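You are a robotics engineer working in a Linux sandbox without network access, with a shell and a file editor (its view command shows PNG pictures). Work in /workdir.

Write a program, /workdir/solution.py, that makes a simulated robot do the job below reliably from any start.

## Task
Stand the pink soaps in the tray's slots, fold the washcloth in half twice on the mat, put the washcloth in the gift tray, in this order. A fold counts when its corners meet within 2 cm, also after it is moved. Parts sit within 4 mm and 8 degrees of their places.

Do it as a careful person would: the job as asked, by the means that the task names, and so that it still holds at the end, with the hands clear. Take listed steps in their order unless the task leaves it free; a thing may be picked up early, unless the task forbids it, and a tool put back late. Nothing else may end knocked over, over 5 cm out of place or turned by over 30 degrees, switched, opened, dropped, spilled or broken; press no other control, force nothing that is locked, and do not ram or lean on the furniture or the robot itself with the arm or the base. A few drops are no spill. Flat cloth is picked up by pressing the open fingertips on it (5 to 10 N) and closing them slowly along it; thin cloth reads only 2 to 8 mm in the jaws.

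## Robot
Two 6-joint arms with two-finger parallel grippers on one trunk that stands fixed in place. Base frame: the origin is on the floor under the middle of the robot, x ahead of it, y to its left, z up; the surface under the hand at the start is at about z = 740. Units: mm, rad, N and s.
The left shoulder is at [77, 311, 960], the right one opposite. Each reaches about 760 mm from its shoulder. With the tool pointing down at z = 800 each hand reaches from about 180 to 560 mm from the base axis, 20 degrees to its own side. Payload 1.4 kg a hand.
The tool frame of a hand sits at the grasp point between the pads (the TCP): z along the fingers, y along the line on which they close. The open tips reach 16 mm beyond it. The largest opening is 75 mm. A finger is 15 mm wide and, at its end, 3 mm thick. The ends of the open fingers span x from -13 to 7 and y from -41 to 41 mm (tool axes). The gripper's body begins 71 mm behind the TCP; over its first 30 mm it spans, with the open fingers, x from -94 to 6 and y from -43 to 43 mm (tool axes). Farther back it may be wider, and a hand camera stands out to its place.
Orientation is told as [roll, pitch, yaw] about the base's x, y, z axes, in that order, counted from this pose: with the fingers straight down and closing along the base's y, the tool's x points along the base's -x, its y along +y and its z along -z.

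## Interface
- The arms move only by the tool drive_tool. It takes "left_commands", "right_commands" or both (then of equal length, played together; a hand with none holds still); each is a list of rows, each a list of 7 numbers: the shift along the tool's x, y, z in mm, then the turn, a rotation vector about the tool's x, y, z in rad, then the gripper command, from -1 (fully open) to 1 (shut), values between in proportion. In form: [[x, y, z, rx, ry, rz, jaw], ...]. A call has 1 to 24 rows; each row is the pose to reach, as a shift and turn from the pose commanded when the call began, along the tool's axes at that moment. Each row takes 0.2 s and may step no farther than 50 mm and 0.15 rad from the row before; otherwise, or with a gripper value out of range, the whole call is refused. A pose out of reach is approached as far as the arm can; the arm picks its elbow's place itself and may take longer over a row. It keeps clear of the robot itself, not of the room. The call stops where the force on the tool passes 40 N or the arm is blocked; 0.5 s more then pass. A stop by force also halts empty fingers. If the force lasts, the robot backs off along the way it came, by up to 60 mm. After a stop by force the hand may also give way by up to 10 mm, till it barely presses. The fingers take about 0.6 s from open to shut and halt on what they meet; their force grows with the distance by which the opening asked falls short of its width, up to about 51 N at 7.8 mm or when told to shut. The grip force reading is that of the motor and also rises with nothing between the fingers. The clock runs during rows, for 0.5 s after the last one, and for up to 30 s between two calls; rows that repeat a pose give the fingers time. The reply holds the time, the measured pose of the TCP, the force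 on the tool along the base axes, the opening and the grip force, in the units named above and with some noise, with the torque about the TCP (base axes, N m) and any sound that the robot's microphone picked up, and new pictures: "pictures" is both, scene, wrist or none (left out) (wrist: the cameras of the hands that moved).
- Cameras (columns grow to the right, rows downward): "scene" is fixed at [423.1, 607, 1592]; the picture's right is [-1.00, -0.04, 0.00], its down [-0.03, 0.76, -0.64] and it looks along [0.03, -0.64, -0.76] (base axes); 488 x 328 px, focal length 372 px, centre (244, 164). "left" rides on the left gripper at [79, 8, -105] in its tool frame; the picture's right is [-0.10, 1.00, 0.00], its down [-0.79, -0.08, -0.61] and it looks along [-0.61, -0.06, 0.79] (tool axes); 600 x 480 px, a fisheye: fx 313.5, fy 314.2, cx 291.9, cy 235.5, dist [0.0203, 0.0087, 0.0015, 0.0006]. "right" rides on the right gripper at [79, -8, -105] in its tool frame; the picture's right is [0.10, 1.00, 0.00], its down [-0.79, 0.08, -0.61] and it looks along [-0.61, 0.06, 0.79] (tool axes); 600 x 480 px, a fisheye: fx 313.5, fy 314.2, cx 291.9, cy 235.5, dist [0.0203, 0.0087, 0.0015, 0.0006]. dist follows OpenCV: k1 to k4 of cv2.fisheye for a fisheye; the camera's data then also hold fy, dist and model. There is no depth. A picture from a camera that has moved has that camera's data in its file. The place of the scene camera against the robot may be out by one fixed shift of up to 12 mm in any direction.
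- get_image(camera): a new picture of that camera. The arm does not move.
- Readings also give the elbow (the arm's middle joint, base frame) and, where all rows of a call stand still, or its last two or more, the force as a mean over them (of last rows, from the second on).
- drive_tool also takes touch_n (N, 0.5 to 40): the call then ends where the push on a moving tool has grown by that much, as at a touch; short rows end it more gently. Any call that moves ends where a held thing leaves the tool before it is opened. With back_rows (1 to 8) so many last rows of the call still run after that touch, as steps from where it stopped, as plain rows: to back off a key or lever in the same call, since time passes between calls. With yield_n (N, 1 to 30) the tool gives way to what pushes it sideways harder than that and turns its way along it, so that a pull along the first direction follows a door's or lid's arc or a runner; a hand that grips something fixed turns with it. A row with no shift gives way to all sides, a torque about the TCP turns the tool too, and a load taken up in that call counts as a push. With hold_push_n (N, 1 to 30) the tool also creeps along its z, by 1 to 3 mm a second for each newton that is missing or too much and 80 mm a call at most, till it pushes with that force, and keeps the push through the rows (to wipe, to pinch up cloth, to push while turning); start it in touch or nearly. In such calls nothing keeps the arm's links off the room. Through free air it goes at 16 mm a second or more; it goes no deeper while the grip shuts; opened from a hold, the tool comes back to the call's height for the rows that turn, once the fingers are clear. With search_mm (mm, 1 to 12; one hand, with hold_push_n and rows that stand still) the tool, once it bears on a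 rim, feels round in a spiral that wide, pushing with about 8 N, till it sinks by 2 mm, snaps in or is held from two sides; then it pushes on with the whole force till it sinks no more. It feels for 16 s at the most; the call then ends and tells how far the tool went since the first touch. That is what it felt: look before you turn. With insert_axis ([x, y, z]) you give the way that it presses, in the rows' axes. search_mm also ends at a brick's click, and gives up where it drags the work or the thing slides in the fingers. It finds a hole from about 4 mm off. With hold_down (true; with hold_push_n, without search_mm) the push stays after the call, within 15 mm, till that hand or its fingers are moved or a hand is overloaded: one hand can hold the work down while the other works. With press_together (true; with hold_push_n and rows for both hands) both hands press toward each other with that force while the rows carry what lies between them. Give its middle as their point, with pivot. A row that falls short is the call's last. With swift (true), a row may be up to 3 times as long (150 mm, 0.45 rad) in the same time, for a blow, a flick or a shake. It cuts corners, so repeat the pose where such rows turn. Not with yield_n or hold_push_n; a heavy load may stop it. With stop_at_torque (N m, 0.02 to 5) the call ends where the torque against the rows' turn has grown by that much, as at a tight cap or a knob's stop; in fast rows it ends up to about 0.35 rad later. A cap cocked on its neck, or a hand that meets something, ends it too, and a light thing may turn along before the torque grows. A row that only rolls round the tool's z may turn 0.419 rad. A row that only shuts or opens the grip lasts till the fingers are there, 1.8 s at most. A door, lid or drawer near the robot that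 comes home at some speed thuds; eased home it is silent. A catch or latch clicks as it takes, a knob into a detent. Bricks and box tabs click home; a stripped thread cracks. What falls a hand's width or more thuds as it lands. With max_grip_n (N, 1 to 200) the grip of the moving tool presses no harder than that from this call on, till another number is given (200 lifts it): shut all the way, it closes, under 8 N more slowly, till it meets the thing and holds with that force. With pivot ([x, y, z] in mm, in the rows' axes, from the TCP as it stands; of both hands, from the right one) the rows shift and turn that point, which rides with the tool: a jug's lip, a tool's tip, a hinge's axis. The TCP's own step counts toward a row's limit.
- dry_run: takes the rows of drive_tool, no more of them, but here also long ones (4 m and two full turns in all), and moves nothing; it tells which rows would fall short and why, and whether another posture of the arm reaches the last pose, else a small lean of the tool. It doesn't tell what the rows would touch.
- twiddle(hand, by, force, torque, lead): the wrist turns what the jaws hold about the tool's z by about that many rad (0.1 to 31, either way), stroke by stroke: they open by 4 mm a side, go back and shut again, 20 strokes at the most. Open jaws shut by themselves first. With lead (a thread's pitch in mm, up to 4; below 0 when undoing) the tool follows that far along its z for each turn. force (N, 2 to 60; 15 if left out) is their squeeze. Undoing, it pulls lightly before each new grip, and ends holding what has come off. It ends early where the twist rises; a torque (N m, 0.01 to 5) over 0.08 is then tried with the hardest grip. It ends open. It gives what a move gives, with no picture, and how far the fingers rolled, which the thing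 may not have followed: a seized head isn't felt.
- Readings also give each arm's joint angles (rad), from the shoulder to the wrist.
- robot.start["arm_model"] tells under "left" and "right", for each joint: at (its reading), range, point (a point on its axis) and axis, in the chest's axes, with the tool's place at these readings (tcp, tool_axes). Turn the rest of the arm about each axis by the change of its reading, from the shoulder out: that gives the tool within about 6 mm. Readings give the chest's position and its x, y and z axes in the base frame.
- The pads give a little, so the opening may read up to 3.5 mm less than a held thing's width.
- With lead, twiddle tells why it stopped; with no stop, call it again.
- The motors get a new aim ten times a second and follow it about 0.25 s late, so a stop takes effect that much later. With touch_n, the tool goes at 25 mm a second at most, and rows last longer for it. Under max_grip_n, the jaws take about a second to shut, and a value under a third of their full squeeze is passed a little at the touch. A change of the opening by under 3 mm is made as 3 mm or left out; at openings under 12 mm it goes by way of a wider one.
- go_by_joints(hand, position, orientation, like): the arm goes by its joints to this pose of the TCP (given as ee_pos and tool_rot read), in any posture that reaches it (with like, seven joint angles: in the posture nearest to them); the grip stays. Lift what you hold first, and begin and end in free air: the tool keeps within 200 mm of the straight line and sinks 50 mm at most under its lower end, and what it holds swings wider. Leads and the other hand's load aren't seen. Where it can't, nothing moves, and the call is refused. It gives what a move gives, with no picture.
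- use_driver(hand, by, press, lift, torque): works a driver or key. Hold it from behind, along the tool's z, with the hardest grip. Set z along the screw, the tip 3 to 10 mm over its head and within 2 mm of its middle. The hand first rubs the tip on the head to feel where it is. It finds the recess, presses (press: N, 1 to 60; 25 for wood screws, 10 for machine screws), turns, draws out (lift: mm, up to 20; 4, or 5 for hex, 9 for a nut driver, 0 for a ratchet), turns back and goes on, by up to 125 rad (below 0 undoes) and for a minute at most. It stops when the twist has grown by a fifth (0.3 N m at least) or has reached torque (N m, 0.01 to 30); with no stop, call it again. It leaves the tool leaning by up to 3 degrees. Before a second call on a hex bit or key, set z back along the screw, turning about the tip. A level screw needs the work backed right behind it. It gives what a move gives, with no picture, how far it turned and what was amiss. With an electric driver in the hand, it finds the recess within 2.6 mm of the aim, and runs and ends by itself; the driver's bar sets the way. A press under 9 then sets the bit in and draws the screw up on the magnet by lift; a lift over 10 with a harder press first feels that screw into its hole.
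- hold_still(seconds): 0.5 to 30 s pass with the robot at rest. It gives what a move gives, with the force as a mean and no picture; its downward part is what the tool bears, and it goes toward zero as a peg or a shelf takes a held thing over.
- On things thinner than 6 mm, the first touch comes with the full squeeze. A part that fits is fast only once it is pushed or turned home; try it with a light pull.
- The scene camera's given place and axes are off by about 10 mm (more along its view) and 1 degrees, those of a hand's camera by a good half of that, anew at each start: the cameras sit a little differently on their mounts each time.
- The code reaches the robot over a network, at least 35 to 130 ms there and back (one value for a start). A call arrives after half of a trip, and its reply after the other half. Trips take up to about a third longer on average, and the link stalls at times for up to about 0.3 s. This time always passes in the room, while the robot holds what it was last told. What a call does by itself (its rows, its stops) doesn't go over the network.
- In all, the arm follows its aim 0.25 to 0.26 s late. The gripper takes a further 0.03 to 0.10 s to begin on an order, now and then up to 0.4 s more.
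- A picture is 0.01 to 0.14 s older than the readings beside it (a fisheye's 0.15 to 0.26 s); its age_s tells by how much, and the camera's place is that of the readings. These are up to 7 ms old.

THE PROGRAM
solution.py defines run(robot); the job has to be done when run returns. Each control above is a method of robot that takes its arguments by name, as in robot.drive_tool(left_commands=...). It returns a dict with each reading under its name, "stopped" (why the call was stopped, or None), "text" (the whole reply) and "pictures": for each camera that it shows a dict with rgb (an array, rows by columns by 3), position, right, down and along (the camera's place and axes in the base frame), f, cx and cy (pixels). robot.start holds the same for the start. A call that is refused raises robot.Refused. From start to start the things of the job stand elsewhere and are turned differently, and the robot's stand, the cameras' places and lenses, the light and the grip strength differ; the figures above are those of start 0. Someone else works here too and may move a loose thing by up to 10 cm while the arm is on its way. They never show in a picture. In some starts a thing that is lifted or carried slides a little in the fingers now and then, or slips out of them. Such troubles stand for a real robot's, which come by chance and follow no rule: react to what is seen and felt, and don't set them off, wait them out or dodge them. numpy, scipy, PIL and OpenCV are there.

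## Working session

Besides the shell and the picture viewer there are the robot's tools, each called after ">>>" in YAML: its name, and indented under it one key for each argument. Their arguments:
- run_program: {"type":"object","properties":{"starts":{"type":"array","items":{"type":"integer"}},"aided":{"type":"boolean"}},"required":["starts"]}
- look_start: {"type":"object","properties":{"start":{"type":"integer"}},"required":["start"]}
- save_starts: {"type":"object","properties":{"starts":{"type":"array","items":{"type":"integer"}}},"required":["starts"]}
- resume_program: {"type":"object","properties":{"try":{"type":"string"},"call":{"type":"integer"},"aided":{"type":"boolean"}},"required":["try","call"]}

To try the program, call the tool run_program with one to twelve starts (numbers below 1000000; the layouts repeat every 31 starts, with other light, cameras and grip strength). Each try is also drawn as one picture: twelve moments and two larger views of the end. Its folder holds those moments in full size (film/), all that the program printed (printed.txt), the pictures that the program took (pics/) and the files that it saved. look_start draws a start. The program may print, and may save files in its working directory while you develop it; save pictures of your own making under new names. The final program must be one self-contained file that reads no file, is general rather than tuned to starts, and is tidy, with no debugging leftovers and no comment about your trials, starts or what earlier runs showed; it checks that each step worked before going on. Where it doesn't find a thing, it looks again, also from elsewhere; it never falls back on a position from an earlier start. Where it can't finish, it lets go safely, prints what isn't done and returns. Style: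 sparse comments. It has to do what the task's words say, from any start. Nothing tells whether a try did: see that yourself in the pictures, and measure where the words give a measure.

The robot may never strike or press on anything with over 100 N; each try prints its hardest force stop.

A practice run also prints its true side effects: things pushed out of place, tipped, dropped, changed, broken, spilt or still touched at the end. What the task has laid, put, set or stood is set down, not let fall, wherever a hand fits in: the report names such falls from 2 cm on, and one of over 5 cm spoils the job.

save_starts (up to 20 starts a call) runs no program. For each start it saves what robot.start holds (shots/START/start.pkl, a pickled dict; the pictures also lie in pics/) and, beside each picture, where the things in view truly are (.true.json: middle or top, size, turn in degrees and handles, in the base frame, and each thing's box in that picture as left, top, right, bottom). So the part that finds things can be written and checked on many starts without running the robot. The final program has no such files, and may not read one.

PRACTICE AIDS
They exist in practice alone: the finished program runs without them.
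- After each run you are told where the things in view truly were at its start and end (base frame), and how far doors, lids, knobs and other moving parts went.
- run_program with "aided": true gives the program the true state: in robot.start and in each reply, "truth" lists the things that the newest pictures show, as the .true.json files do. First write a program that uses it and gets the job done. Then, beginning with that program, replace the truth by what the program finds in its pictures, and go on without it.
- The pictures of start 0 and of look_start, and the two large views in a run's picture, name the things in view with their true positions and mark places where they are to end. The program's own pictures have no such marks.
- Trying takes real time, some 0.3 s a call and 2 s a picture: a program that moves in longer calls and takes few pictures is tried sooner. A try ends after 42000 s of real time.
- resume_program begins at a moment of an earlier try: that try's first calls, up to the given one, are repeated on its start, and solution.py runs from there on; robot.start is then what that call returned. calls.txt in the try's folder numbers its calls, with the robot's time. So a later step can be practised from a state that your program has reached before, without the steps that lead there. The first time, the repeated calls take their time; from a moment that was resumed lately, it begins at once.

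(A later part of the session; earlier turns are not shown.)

View /workdir/out/a.png

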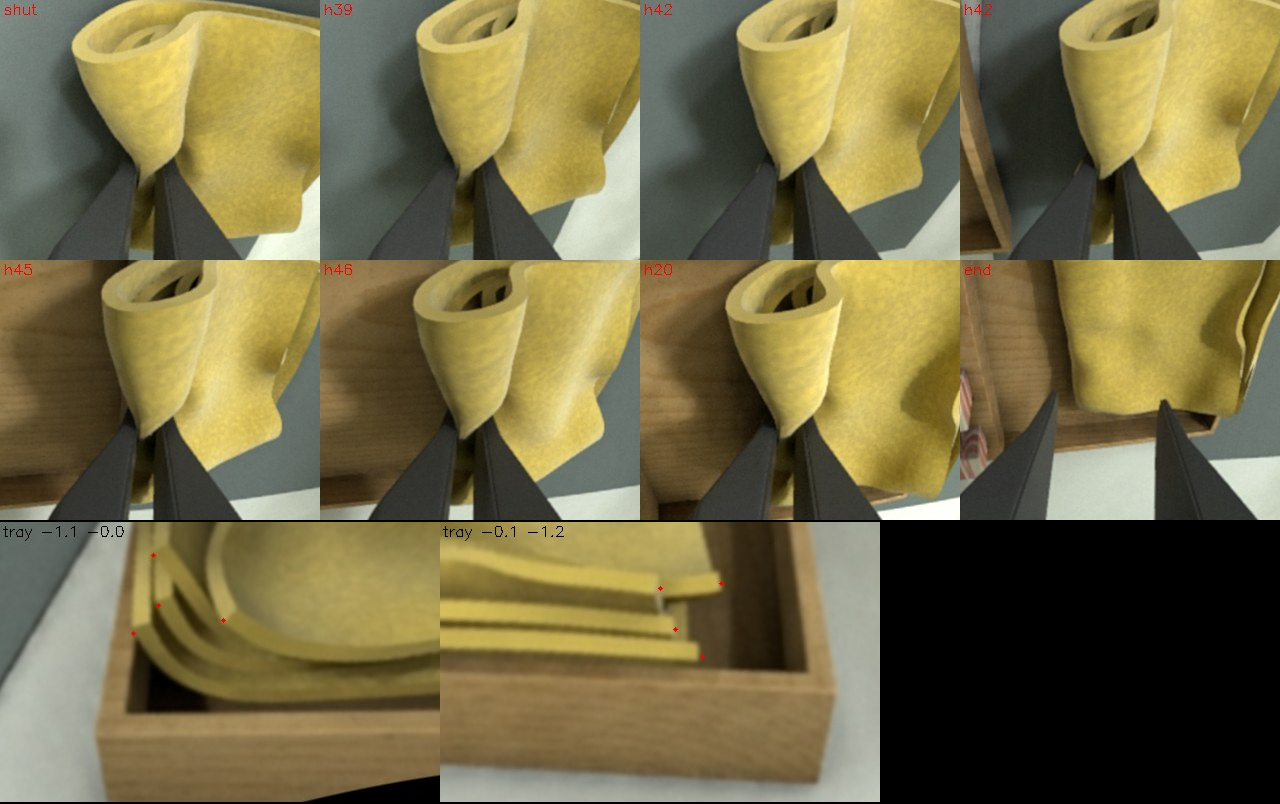

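```bash
cd /workdir && wc -l src/*.py
```

```text
   206 src/a_geometry.py
   499 src/b_vision.py
   541 src/c_robot.py
   421 src/d_soaps.py
   189 src/e_cloth_sight.py
   231 src/f_cloth_plan.py
   394 src/g_cloth.py
    20 src/h_main.py
  2501 total
```

```bash
cd /workdir && cat src/g_cloth.py
```

```text
# ---------------------------------------------------------------- the cloth

class Washcloth:
    """Spreads the washcloth, folds it twice and lays it in the tray."""

    def __init__(self, rig, soaps):
        self.rig, self.soaps = rig, soaps
        self.random = np.random.default_rng(0)
        self.folds, self.frame, self.floor, self.bottom_corner = 0, None, MAT_Z, None
        self.released, self.dead_ends, self.surprises, self.restarts = [], [], 0, 0

    def run(self):
        for _ in range(60):
            try:
                if self.advance():
                    return
                self.surprises = 0
            except Surprise as surprise:
                note('SURPRISE', surprise)  #dev
                self.surprises += 1
                self.rig.draw_back()
                if self.surprises > 7:
                    raise Trouble(str(surprise))
        raise Trouble("the washcloth could not be folded neatly")

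    def advance(self):
        """Look at the cloth and do the next thing that it needs; True if it needs nothing more."""
        _T['frame'] = self.frame  #dev
        self.soaps.check_tray()
        near = None if self.frame is None else self.frame[:2]
        outline = self.look(near, (190, 150, 105)[self.folds], self.floor + 3 + self.folds * LAYER / 2)
        if self.folds:
            half = (HALF, QUARTER)[self.folds - 1]
            frame, off = outline.folded_frame(self.frame, half, range(self.folds))
            sound = np.abs(off).max() < 25 and norm(frame[:2] - near) < 45 and self.surprises < 3
            if sound and self.folds == 1 and (aligned := self.align(moved(frame, across=(off[1] - off[3]) / 2))):
                self.fold_again(*aligned)
            elif not sound or self.folds == 1 or self.tidy(frame) > self.allowed_spread():
                self.unfold(frame, half, outline)
            elif self.floor == MAT_Z:
                self.stow(frame, outline)
            elif self.lies_in_tray(outline):
                return True
            else:
                self.unfold(frame, half, outline)
        else:
            flat = None if self.frame is None or self.surprises > 2 else outline.flat_frame(self.frame)
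            if flat is None or not self.fold(flat, outline):
                self.spread(outline)
        return False

    def allowed_spread(self):
        return min(18 + 0.5 * self.restarts, 19.5)

    def lies_in_tray(self, outline):
        local = to_local(self.soaps.tray, np.insert(outline.contour, 2, self.floor, axis=1))
        return box_distance(local[:, 0] - BED_X, local[:, 1], BED_HALF).max() < 8

    def spread(self, outline):
        """Lay the cloth out by two corners; where no two promise well, draw it out by one."""
        corners = [(place, inward, doubt + 0.8 * sum(norm(held - place[:2]) < 70 for held in self.released)) for place, inward, doubt in outline.corners()
                   if to_local(self.rig.mat, place)[0] > BENCH_FRONT + 4]
        pairs = sorted(((a[2] + b[2], [a, b]) for a, b in itertools.combinations(corners, 2) if 110 < norm(a[0] - b[0]) < 295), key=lambda pair: pair[0])
        plans, (frames, costs) = [], self.flat_places()
        for doubt, pair in pairs[:5]:
            if doubt < 5 and not any(cost < doubt for cost, _ in plans):
                plan = self.plan_spreading(pair, outline, frames, costs - costs[0])
                plans += [(doubt + 0.3 * plan[0], plan)] if plan else []
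        if plans:
            plan = min(plans, key=lambda plan: plan[0])[1]
        else:
            ways = itertools.product(sorted(corners, key=lambda corner: corner[2]), (290, 200))
            plan = next(filter(None, (self.plan_dragging(CORNER_GRIP, corner, outline, frames[0, :2], lift) for corner, lift in ways)), None)
        if plan is None:
            raise Surprise("the washcloth has no corner that a hand can take")
        note('SPREAD' if plans else 'DRAG', [r[0, :2] for r in plan[2].values()])  #dev
        self.handle(CORNER_GRIP, plan[2], outline)
        self.frame, self.released = plan[1][:4], self.released[-4:] + [rows[-1, :2] for rows in plan[2].values()]

    def unfold(self, frame, half, outline):
        """Take the top layer of the folded cloth by its corner and draw it out on the mat."""
        if _T.get('no redo'): raise Trouble('would unfold')  #dev
        corner = spots(frame, [18, 10] - half, self.floor + (2 * self.folds - 1) * LAYER - 4), frame[2] + frame[3] * np.pi / 2, 0
        plan = self.plan_dragging(TOP_GRIP, corner, outline, self.flat_places()[0][0, :2], 260)
        self.folds, self.floor, self.released, self.restarts = 0, MAT_Z, [], self.restarts + 1
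        if plan is None:
            raise Surprise("the folded washcloth is out of reach")
        note('UNFOLD')  #dev
        self.handle(TOP_GRIP, plan[2], outline)
        self.frame = plan[1][:4]

    def fold(self, flat, outline):
        """Fold the flat cloth along its middle; False if the hands can't get at it."""
        _T['frame'] = flat; note('FLAT', cloth_truth(self.rig))  #dev
        plan = self.plan_first_fold(flat)
        if plan:
            _T['frame'] = plan[1][4:8]; note('FOLD 1', plan[1][8], cloth_truth(self.rig))  #dev
            self.handle(EDGE_GRIP, plan[2], outline)
            self.folds, self.frame = 1, moved(plan[1][:4], hand=plan[1][8])
        else:
            self.dead_ends.append(flat)
        return bool(plan)

    def close_view(self, frame, corner, z, slant=0.0):
        """A view of a corner of the cloth from above, or slanting from the side that faces the frame's -x."""
        place, reach = spots(frame, corner, z), 48 if slant else 75
        around = spots(frame, corner + np.sign(corner) * [[18, 18], [15, -reach], [-reach, 15], [-45, -reach], [-reach, -45]], z)
        view = self.rig.look_from(self.rig.nearer_arm(place), place, unit(at_height(-slant * direction(frame[2]), 1)), around)
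        keep_views('corner', [view], frame, corner, z, true_corners(self.rig))  #dev
        return view

    def corners_at(self, quarter):
        """Where in its frame the corners of the twice folded cloth are: the top one, the bottom one and those that stand out the most."""
        z, corner = self.floor + 3 * LAYER, -QUARTER
        view = self.close_view(quarter, corner, z)
        top, (side, end) = corner_layers(view, quarter, corner, z)[0], (edge_end(view, quarter, corner, z - LAYER, k) for k in (0, 1))
        bottom = in_frame(quarter, self.bottom_corner) if self.floor == MAT_Z else (side + end) / 2 + [0, END_LEDGE / 2]
        note('  seen', *[np.round(c, 1) for c in (top, bottom, side, end)], true_near(self.rig, quarter, corner))  #dev
        return np.array([top, bottom, side, end])

    def layers(self, half):
        """Where in the frame of the once folded cloth the corners of its top layer are, and those of the bottom one."""
        z, tops, bottoms = MAT_Z + 1.5 * LAYER, [], []
        for corner in HALF * [[-1, 1], [-1, -1]]:
            view = self.close_view(half, corner, z)
            top, bottom = corner_layers(view, half, corner, z)
            side_ledge, end_ledge = (bottom - top) * np.sign(corner)
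            if side_ledge < 2.5 and end_ledge > 5:
                bottom[0] = edge_end(view, half, corner, z - LAYER, 1)[0]
            elif side_ledge < 2.5:
                bottom[0] = edge_end(self.close_view(half, corner, MAT_Z + 2, 1.0), half, corner, MAT_Z + 2, 0)[0]
            note('  seen', top.round(1), bottom.round(1), 'ledges %.1f %.1f' % (side_ledge, end_ledge), true_near(self.rig, half, corner))  #dev
            tops.append(top)
            bottoms.append(bottom)
        tops, bottoms = np.array(tops), np.array(bottoms)
        bottoms[:, 1] = tops[:, 1] + (bottoms - tops)[:, 1].sum()
        self.bottom_corner = spots(half, [bottoms[1, 0], bottoms[:, 1].mean() - CLOTH_HALF], MAT_Z)[:2]
        return tops, bottoms

    def align(self, half):
        """Stroke the top layer into the place that it needs for the second fold.

        Gives the cloth's frame and how much farther than usual its end has to be carried; None if it stays askew.
        """
        _T['frame'] = half; note('HALF', half, cloth_truth(self.rig))  #dev
        for strokes_left in range(4, -1, -1):
            top, bottom = self.layers(half)
            misses = bottom + [SIDE_LEDGE, -END_LEDGE] - top
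            lengthwise, sidewise = misses[0, 1], misses[:, 0]
            if abs(lengthwise) < 3.5 and np.abs(sidewise).max() < 8 or np.abs(misses).max() > 32 or not strokes_left:
                break
            end = int(lengthwise < 0) if abs(lengthwise) > 3.5 else np.abs(sidewise).argmax()
            shift = np.array([min(sidewise[end], 0) if abs(lengthwise) > 3.5 else sidewise[end], lengthwise])
            places = np.linspace([-20, 92 - 184 * end], [-20, 0], 24)
            on_mat = np.abs(to_local(self.rig.mat, spots(half, places, MAT_Z))[:, :2]).max(1) < MAT_HALF - 35
            self.stroke(half, places[on_mat.argmax()], 1.15 * shift + 3 * unit(shift), MAT_Z + 2 * LAYER)
        if abs(lengthwise) > 7 or np.abs(sidewise).max() > 12:
            return None
        edge = (top + bottom)[:, 0] / 2
        frame = moved(half, edge.mean() + HALF[0], bottom[0, 1] - HALF[1], (edge[1] - edge[0]) / (2 * CLOTH_HALF))
        return frame, lengthwise

    def fold_again(self, half, farther):
        plan = best_plan(self.rig, self.rig.arms, self.finishing_costs(half[None]).ravel(), lambda arm: [second_fold(arm, half, farther)], self.things())
        if plan is None:
            raise Surprise("the folded washcloth is out of reach")
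        _T['frame'] = half; note('FOLD 2', half, farther, cloth_truth(self.rig))  #dev
        self.handle(END_GRIP, plan[2], None)
        self.folds, self.frame = 2, moved(half, across=-CLOTH_HALF / 2)

    def tidy(self, quarter):
        """Stroke the top layer of the twice folded cloth toward the corners under it; how far apart the corners are then."""
        _T['frame'] = quarter; note('QUARTER' if self.floor == MAT_Z else 'IN TRAY', quarter, cloth_truth(self.rig))  #dev
        for strokes_left in range(3, -1, -1):
            corners = self.corners_at(quarter)
            spread = norm(corners - corners[:, None]).max()
            shift = np.array([corners[1:3, 0].mean(), corners[1, 1]]) - corners[0]
            note('  spread %.1f' % spread)  #dev
            if spread < (14 if self.floor == MAT_Z else 16) or not 4 < norm(shift) < 35 or not strokes_left:
                return spread
            self.stroke(quarter, 10 * unit(shift) - 20, shift + 2 * unit(shift), self.floor + 3.5 * LAYER)

    def stow(self, quarter, outline):
        self.soaps.inspect_tray()
        arm, (beds, askew) = self.rig.right, self.beds(quarter[3])
        costs = stowing_cost(arm, quarter, beds, self.soaps.tray) + askew
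        plan = best_plan(self.rig, beds, costs, lambda bed: [into_tray(arm, quarter, bed, self.soaps.tray)], self.things())
        if plan is None:
            raise Surprise("the folded washcloth can't be brought to the tray")
        _T['frame'] = quarter; note('STOW', cloth_truth(self.rig))  #dev
        self.handle(STACK_GRIP, plan[2], outline)
        self.frame, self.floor = plan[1], self.bed_z()

    def things(self):
        tray = self.soaps.tray
        walls = [((x, 0), (3, TRAY_HALF[1])) for x in (-127, 59)] + [((0, y), (TRAY_HALF[0], 3)) for y in (-101, 101)] + [((93, 0), (37, TRAY_HALF[1]))]
        boxes = [Box(compose(tray, (np.array([*middle, TRAY_HEIGHT / 2]), np.eye(3))), [*half, TRAY_HEIGHT / 2]) for middle, half in walls]
        return boxes + self.soaps.heaps[1:] + [Box(slot_pose(tray, i), SOAP_HALF) for i in self.soaps.filled]

    def look(self, near, radius, z):
        """The cloth's outline; it is sought within a radius of a place, then wherever it seems to be."""
        rig = self.rig
        for attempt in range(4):
            if near is None or attempt == 2:
                rig.park(*rig.arms)
                near = Outline([rig.scene_view()], rig.mat[0], z).centre
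            views = rig.look(rig.nearer_arm(near), at_height(near, z), 170 + radius, 3, radius)
            outline = Outline(views, near, z)
            keep_views('cloth', views, near, z, truth('washcloth'), rig.mat, self.soaps.tray)  #dev
            note('look', outline.centre, int(outline.area), outline.whole, np.array([c[2] for c in outline.corners()][:5]), cloth_truth(rig))  #dev
            snap_outline(outline, views)  #dev
            if outline.whole:
                break
            near, radius = outline.centre, min(radius + 40, 220)
        return outline

    def places(self, half, elbow_room, reach, step=20):
        """Frames on and about the mat in which a rectangle has room; how cramped it is in each, and how far off the mat."""
        rig, span = self.rig, np.arange(-reach, reach + 1, step)
        x, y, turn = np.array(list(itertools.product(span, span, np.arange(24) * np.pi / 12))).T
        frames = np.c_[to_world(rig.mat, np.c_[x, y, 0 * x])[:, :2], turn + heading(rig.mat[1][:, 0]), np.ones(len(x))]
        x, y, _ = np.moveaxis(to_local(rig.mat, placed(frames, rim(half, 300, 0)[0])[..., :3]), -1, 0)
        off_mat = np.maximum(np.maximum(np.abs(x), np.abs(y)) - MAT_HALF, 0).max(-1)
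        points = placed(frames, np.vstack([rim(half + elbow_room, 30, 0)[0], np.zeros(4)]), MAT_Z + 8)[..., :3]
        gaps = [thing.gap(points).min(-1) for thing in [tray_box(self.soaps.tray)] + self.soaps.heaps[1:]]
        room = np.min(gaps + [x.min(-1) - BENCH_FRONT + 5, y.min(-1) - BENCH_RIGHT], axis=0)
        return frames[room > 5], np.maximum(25 - room[room > 5], 0) / 12, off_mat[room > 5]

    def flat_places(self):
        """The best frames to lay the cloth out in for the first fold, and their costs."""
        frames, cramped, off_mat = self.places(FLAT, np.array([15, 20]), 160)
        failures = sum((norm(frames[:, :2] - flat[:2]) < 30) & (np.abs(wrap(frames[:, 2] - flat[2], np.pi / 2)) < 0.2) for flat in self.dead_ends)
        frames, costs = cheapest(1200, frames, cramped + off_mat / 50 + 1.5 * failures)
        frames, costs = np.vstack([frames, moved(frames, hand=-1)]), np.tile(costs, 2)
        return cheapest(300, frames, costs + joint_cost([first_fold(arm, frames, frames) for arm in self.rig.arms]))

    def plan_spreading(self, corners, outline, frames, costs):
        """Lay the cloth out by two corners in one of some frames."""
        def tasks(flat, order):
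            pair = corners[::order]
            hand = np.sign(wrap(heading(outline.centre - pair[1][0][:2]) - heading(pair[0][0] - pair[1][0])))
            return [spreading(arm, corner, flat, hand) for arm, corner in zip(self.rig.arms, pair)]

        options, totals = [], []
        for order in (1, -1):
            edge = heading(order * (corners[0][0] - corners[1][0]))
            swing = np.abs(wrap(edge - frames[:, 2] - frames[:, 3] * np.pi / 2))
            options.append(np.c_[frames, np.full(len(frames), order)])
            totals.append(costs + joint_cost(tasks(frames, order)) + np.where(swing < 2, 0.2 * swing, np.inf))
        return best_plan(self.rig, np.vstack(options), np.concatenate(totals), lambda o: tasks(o[:4], int(o[4])), self.things())

    def plan_dragging(self, grip, corner, outline, goal, lift):
        """Draw the cloth by one corner till it lies about a goal."""
        frames, cramped, _ = self.places(DRAG_HALF, 15, 160)
        away = np.abs(wrap(frames[:, 2] - heading(corner[0][:2] - outline.centre)))
        frames, costs = cheapest(300, frames, cramped + norm(frames[:, :2] - goal) / 40 + 0.6 * away + self.random.uniform(0, 0.5, len(frames)))
        options = np.vstack([np.c_[frames, np.full(len(frames), i)] for i in (0, 1)])
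        costs = np.concatenate([costs + dragging(arm, grip, corner, frames, lift).cost() for arm in self.rig.arms])
        return best_plan(self.rig, options, costs, lambda o: [dragging(self.rig.arms[int(o[4])], grip, corner, o[:4], lift)], self.things())

    def beds(self, hand):
        """The frames in which the folded cloth fits into the tray."""
        tray = self.soaps.tray
        centre = to_world(tray, [BED_X, 0, 0])[:2]
        askew = np.tile([0, -0.12, 0.12], 4)
        turns = heading(tray[1][:, 0]) + np.repeat(np.arange(4), 3) * np.pi / 2 + askew
        return np.array([[*centre, turn, hand] for turn in turns]), 4 * np.abs(askew)

    def bed_z(self):
        return self.soaps.tray[0][2] + TRAY_FLOOR

    def finishing_costs(self, halves):
        """What it costs to make the second fold in these frames with each arm, and to put the cloth in the tray."""
        rig, costs = self.rig, np.zeros(len(halves))
        for hand in (-1, 1):
            some = halves[:, 3] == hand
            if some.any():
                beds, askew = self.beds(hand)
                quarters = moved(halves[some], across=-CLOTH_HALF / 2)
                costs[some] = (stowing_cost(rig.right, quarters[:, None], beds, self.soaps.tray) + askew).min(-1)
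        tasks = [second_fold(arm, halves) for arm in rig.arms]
        return np.array([costs + task.cost() + 7 * END_GRIP.snag(rig.mat, task.start) for task in tasks])

    def plan_first_fold(self, middle):
        """The options are the frame to lay the cloth in, the one to take it in and the end to carry afterwards."""
        def tasks(half, flat):
            return [first_fold(arm, flat, half) for arm in self.rig.arms]

        frames, cramped, off_mat = self.places(HALF, np.array([10, 30]), 120, 13)
        frames, costs = cheapest(1500, frames, cramped + (off_mat / 25) ** 1.5 + norm(frames[:, :2] - middle[:2]) / 300)
        finish = {hand: self.finishing_costs(moved(frames, hand=hand)).min(0) for hand in (1, -1)}
        options, totals = [], []
        for turn, hand in itertools.product(np.arange(4) * np.pi / 2, (1, -1)):
            flat, halves = moved(middle, turn=turn, hand=hand * middle[3]), moved(frames, hand=hand)
            swing = np.abs(wrap(halves[:, 2] - flat[2]))
            cost = costs + joint_cost(tasks(halves, flat)) + np.where(swing < 1, 0.5 * swing, np.inf) + abs(np.sin(turn))
            for end in (1, -1):
                options.append(np.c_[halves, np.tile([*flat, end], (len(halves), 1))])
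                totals.append(cost + finish[hand * end])
        return best_plan(self.rig, np.vstack(options), np.concatenate(totals), lambda o: tasks(o[:4], o[4:8]), self.things())

    def press(self, grip, routes, outline):
        """Press the open fingers on the cloth at the start of their routes; how far off the hands were aimed for that."""
        rig, arms = self.rig, list(routes)
        offsets = {arm: np.zeros(3) for arm in arms}

        def poses(height):
            return {arm: shifted(fingers_at(grip.opened(routes[arm][0], grip.opening)), offsets[arm] + height * UP) for arm in arms}

        rig.park(*[arm for arm in rig.arms if arm not in routes])
        rig.swing({arm: arm.joints(pose) for arm, pose in poses(70).items()}, {arm: grip.opening for arm in arms})
        if outline and not all(outline.agrees_with(rig.view(arm)) for arm in arms):
            raise Surprise("the washcloth is no longer where it was")
        for attempt in range(3):
            rig.settle(poses(10 + LAYER * grip.layers), min(grip.tolerance, 3))
            rig.follow({arm: [pose] for arm, pose in poses(2).items()}, 12)
            rig.stay(arms, 2, pushes={arm: -grip.force * UP for arm in arms}, max_grip_n=200)
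            slides = {arm: grip.slide(arm, routes[arm][0]) for arm in arms}
            note('pressed', *[np.r_[slides[arm][:2], arm.tip[2] - MAT_Z, arm.force[2]].round(1) for arm in arms])  #dev
            if attempt == 2 or max(map(norm, slides.values())) < grip.tolerance:
                break
            rig.follow({arm: [pose] for arm, pose in poses(8 + LAYER * grip.layers).items()}, 12, pushes={arm: np.zeros(3) for arm in arms})
            offsets = {arm: offsets[arm] - (0.9, 0.6)[attempt] * slides[arm] for arm in arms}
        return offsets

    def shut(self, grip, routes, offsets):
        """Shut the pressed fingers. In a sweep the hands lean into it and go ahead of the jaws, so that the inner fingers stay put."""
        rig, arms = self.rig, list(routes)
        width = grip.opening
        for _ in range(4):
            widths = np.r_[width, np.arange(width, 12, -7.0), 0, 0]
            paths = {arm: [arm.joints(shifted(fingers_at(grip.opened(routes[arm][0], w)), offsets[arm]), arm.way[0]) for w in np.r_[width, widths[2:], 0]] for arm in arms}
            pushes = {arm: [-grip.force * at_height(grip.bracing * direction(grip.outward(routes[arm][0])), 1)] * len(widths) for arm in arms}
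            if rig.play(paths, {arm: widths for arm in arms}, pushes):
                break
            note('  widths', *[arm.width for arm in arms])  #dev
            width = min(arm.width for arm in arms)
        note('shut', *[(arm.width, grip.slide(arm, routes[arm][0])[:2]) for arm in arms], cloth_truth(rig))  #dev
        jammed = [arm for arm in arms if arm.width > 8 + 4 * grip.layers]
        if jammed:
            rig.follow({arm: [shifted(arm.target, 6 * UP)] * 3 for arm in jammed}, 3, pushes={arm: np.zeros(3) for arm in jammed})
            note('JAMMED', *[arm.width for arm in arms])  #dev
        if min(arm.width for arm in arms) < 1.8:
            self.let_go(grip, {arm: rows[:1] for arm, rows in routes.items()})
            raise Surprise("the fingers missed the washcloth")

    def stroke(self, frame, place, shift, z):
        """Draw the top layer along with the fingertips, by a shift through a place in a frame."""
        rig = self.rig
        closings = heading(shift) + np.arange(4) * np.pi / 4
        stops = np.array([placed(frame, [[*(place + share * shift), 0, closing] for share in (-0.5, 0.5)], z - 4) for closing in closings])
        tasks = [Task(arm, STROKE, own[:1], own[1:]) for arm in rig.arms for own in stops]
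        costs = [task.cost() + norm(task.start[:2] - arm_base(task.arm.side)[:2]) / 500 for task in tasks]
        plan = best_plan(rig, tasks, costs, lambda task: [task], self.things())
        if plan is None:
            raise Surprise("the folded washcloth is out of reach")
        arm, routes = plan[1].arm, plan[2]
        self.press(STROKE, routes, None)
        along = unit(routes[arm][1, :3] - routes[arm][0, :3])
        goal = arm.tip + norm(shift) * along
        for gain in (1.0, 0.8, 0.6, 0.6):
            if (goal - arm.tip) @ along > 1.5:
                rig.follow({arm: [shifted(arm.target, gain * at_height(goal - arm.tip, 0))]}, 6)
        note('stroked', place.round(), shift.round(), 'short', in_frame(frame, goal[:2]) - in_frame(frame, arm.tip[:2]), 'z', arm.tip[2] - MAT_Z, arm.force, cloth_truth(rig))  #dev
        rig.follow({arm: [shifted(arm.pose, 70 * UP)]}, 15, pushes={arm: np.zeros(3)})

    def lead(self, routes, step=20.0):
        """Follow the routes to their ends, whether or not the cloth keeps up."""
        rig = self.rig
        rig.stay(list(routes), 1, pushes={arm: np.zeros(3) for arm in routes})
        ahead = {arm: in_between(rows, 3)[1:] for arm, rows in routes.items()}
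        for _ in range(4):
            if rig.follow({arm: zip(*fingers_at(rows)) for arm, rows in ahead.items()}, step):
                break
            reached = np.argmin(sum(norm(rows[:, :3] - arm.tip) for arm, rows in ahead.items()))
            ahead = {arm: rows[min(reached + 1, len(rows) - 1):] for arm, rows in ahead.items()}
        note('led', *[(arm.width, arm.tip - routes[arm][-1, :3]) for arm in routes], cloth_truth(rig))  #dev

    def let_go(self, grip, routes):
        """Open the fingers at the ends of their routes; an inner finger that stands on the cloth doesn't drag it."""
        rig, arms = self.rig, list(routes)
        if grip is STACK_GRIP:
            widths = np.linspace(14, grip.release, 6)
            paths = {arm: [arm.joints(fingers_at(grip.opened(rows[-1], width)), arm.way[0]) for width in np.r_[widths, grip.release]] for arm, rows in routes.items()}
            rig.play(paths, {arm: np.r_[0, widths] for arm in arms})
        rig.stay(arms, 3, {arm: [grip.release] * 3 for arm in arms}, {arm: np.zeros(3) for arm in arms})
        rig.follow({arm: [shifted(arm.target, 70 * UP)] for arm in arms})

    def handle(self, grip, routes, outline):
        self.shut(grip, routes, self.press(grip, routes, outline))
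        self.lead(routes)
        self.let_go(grip, routes)
```

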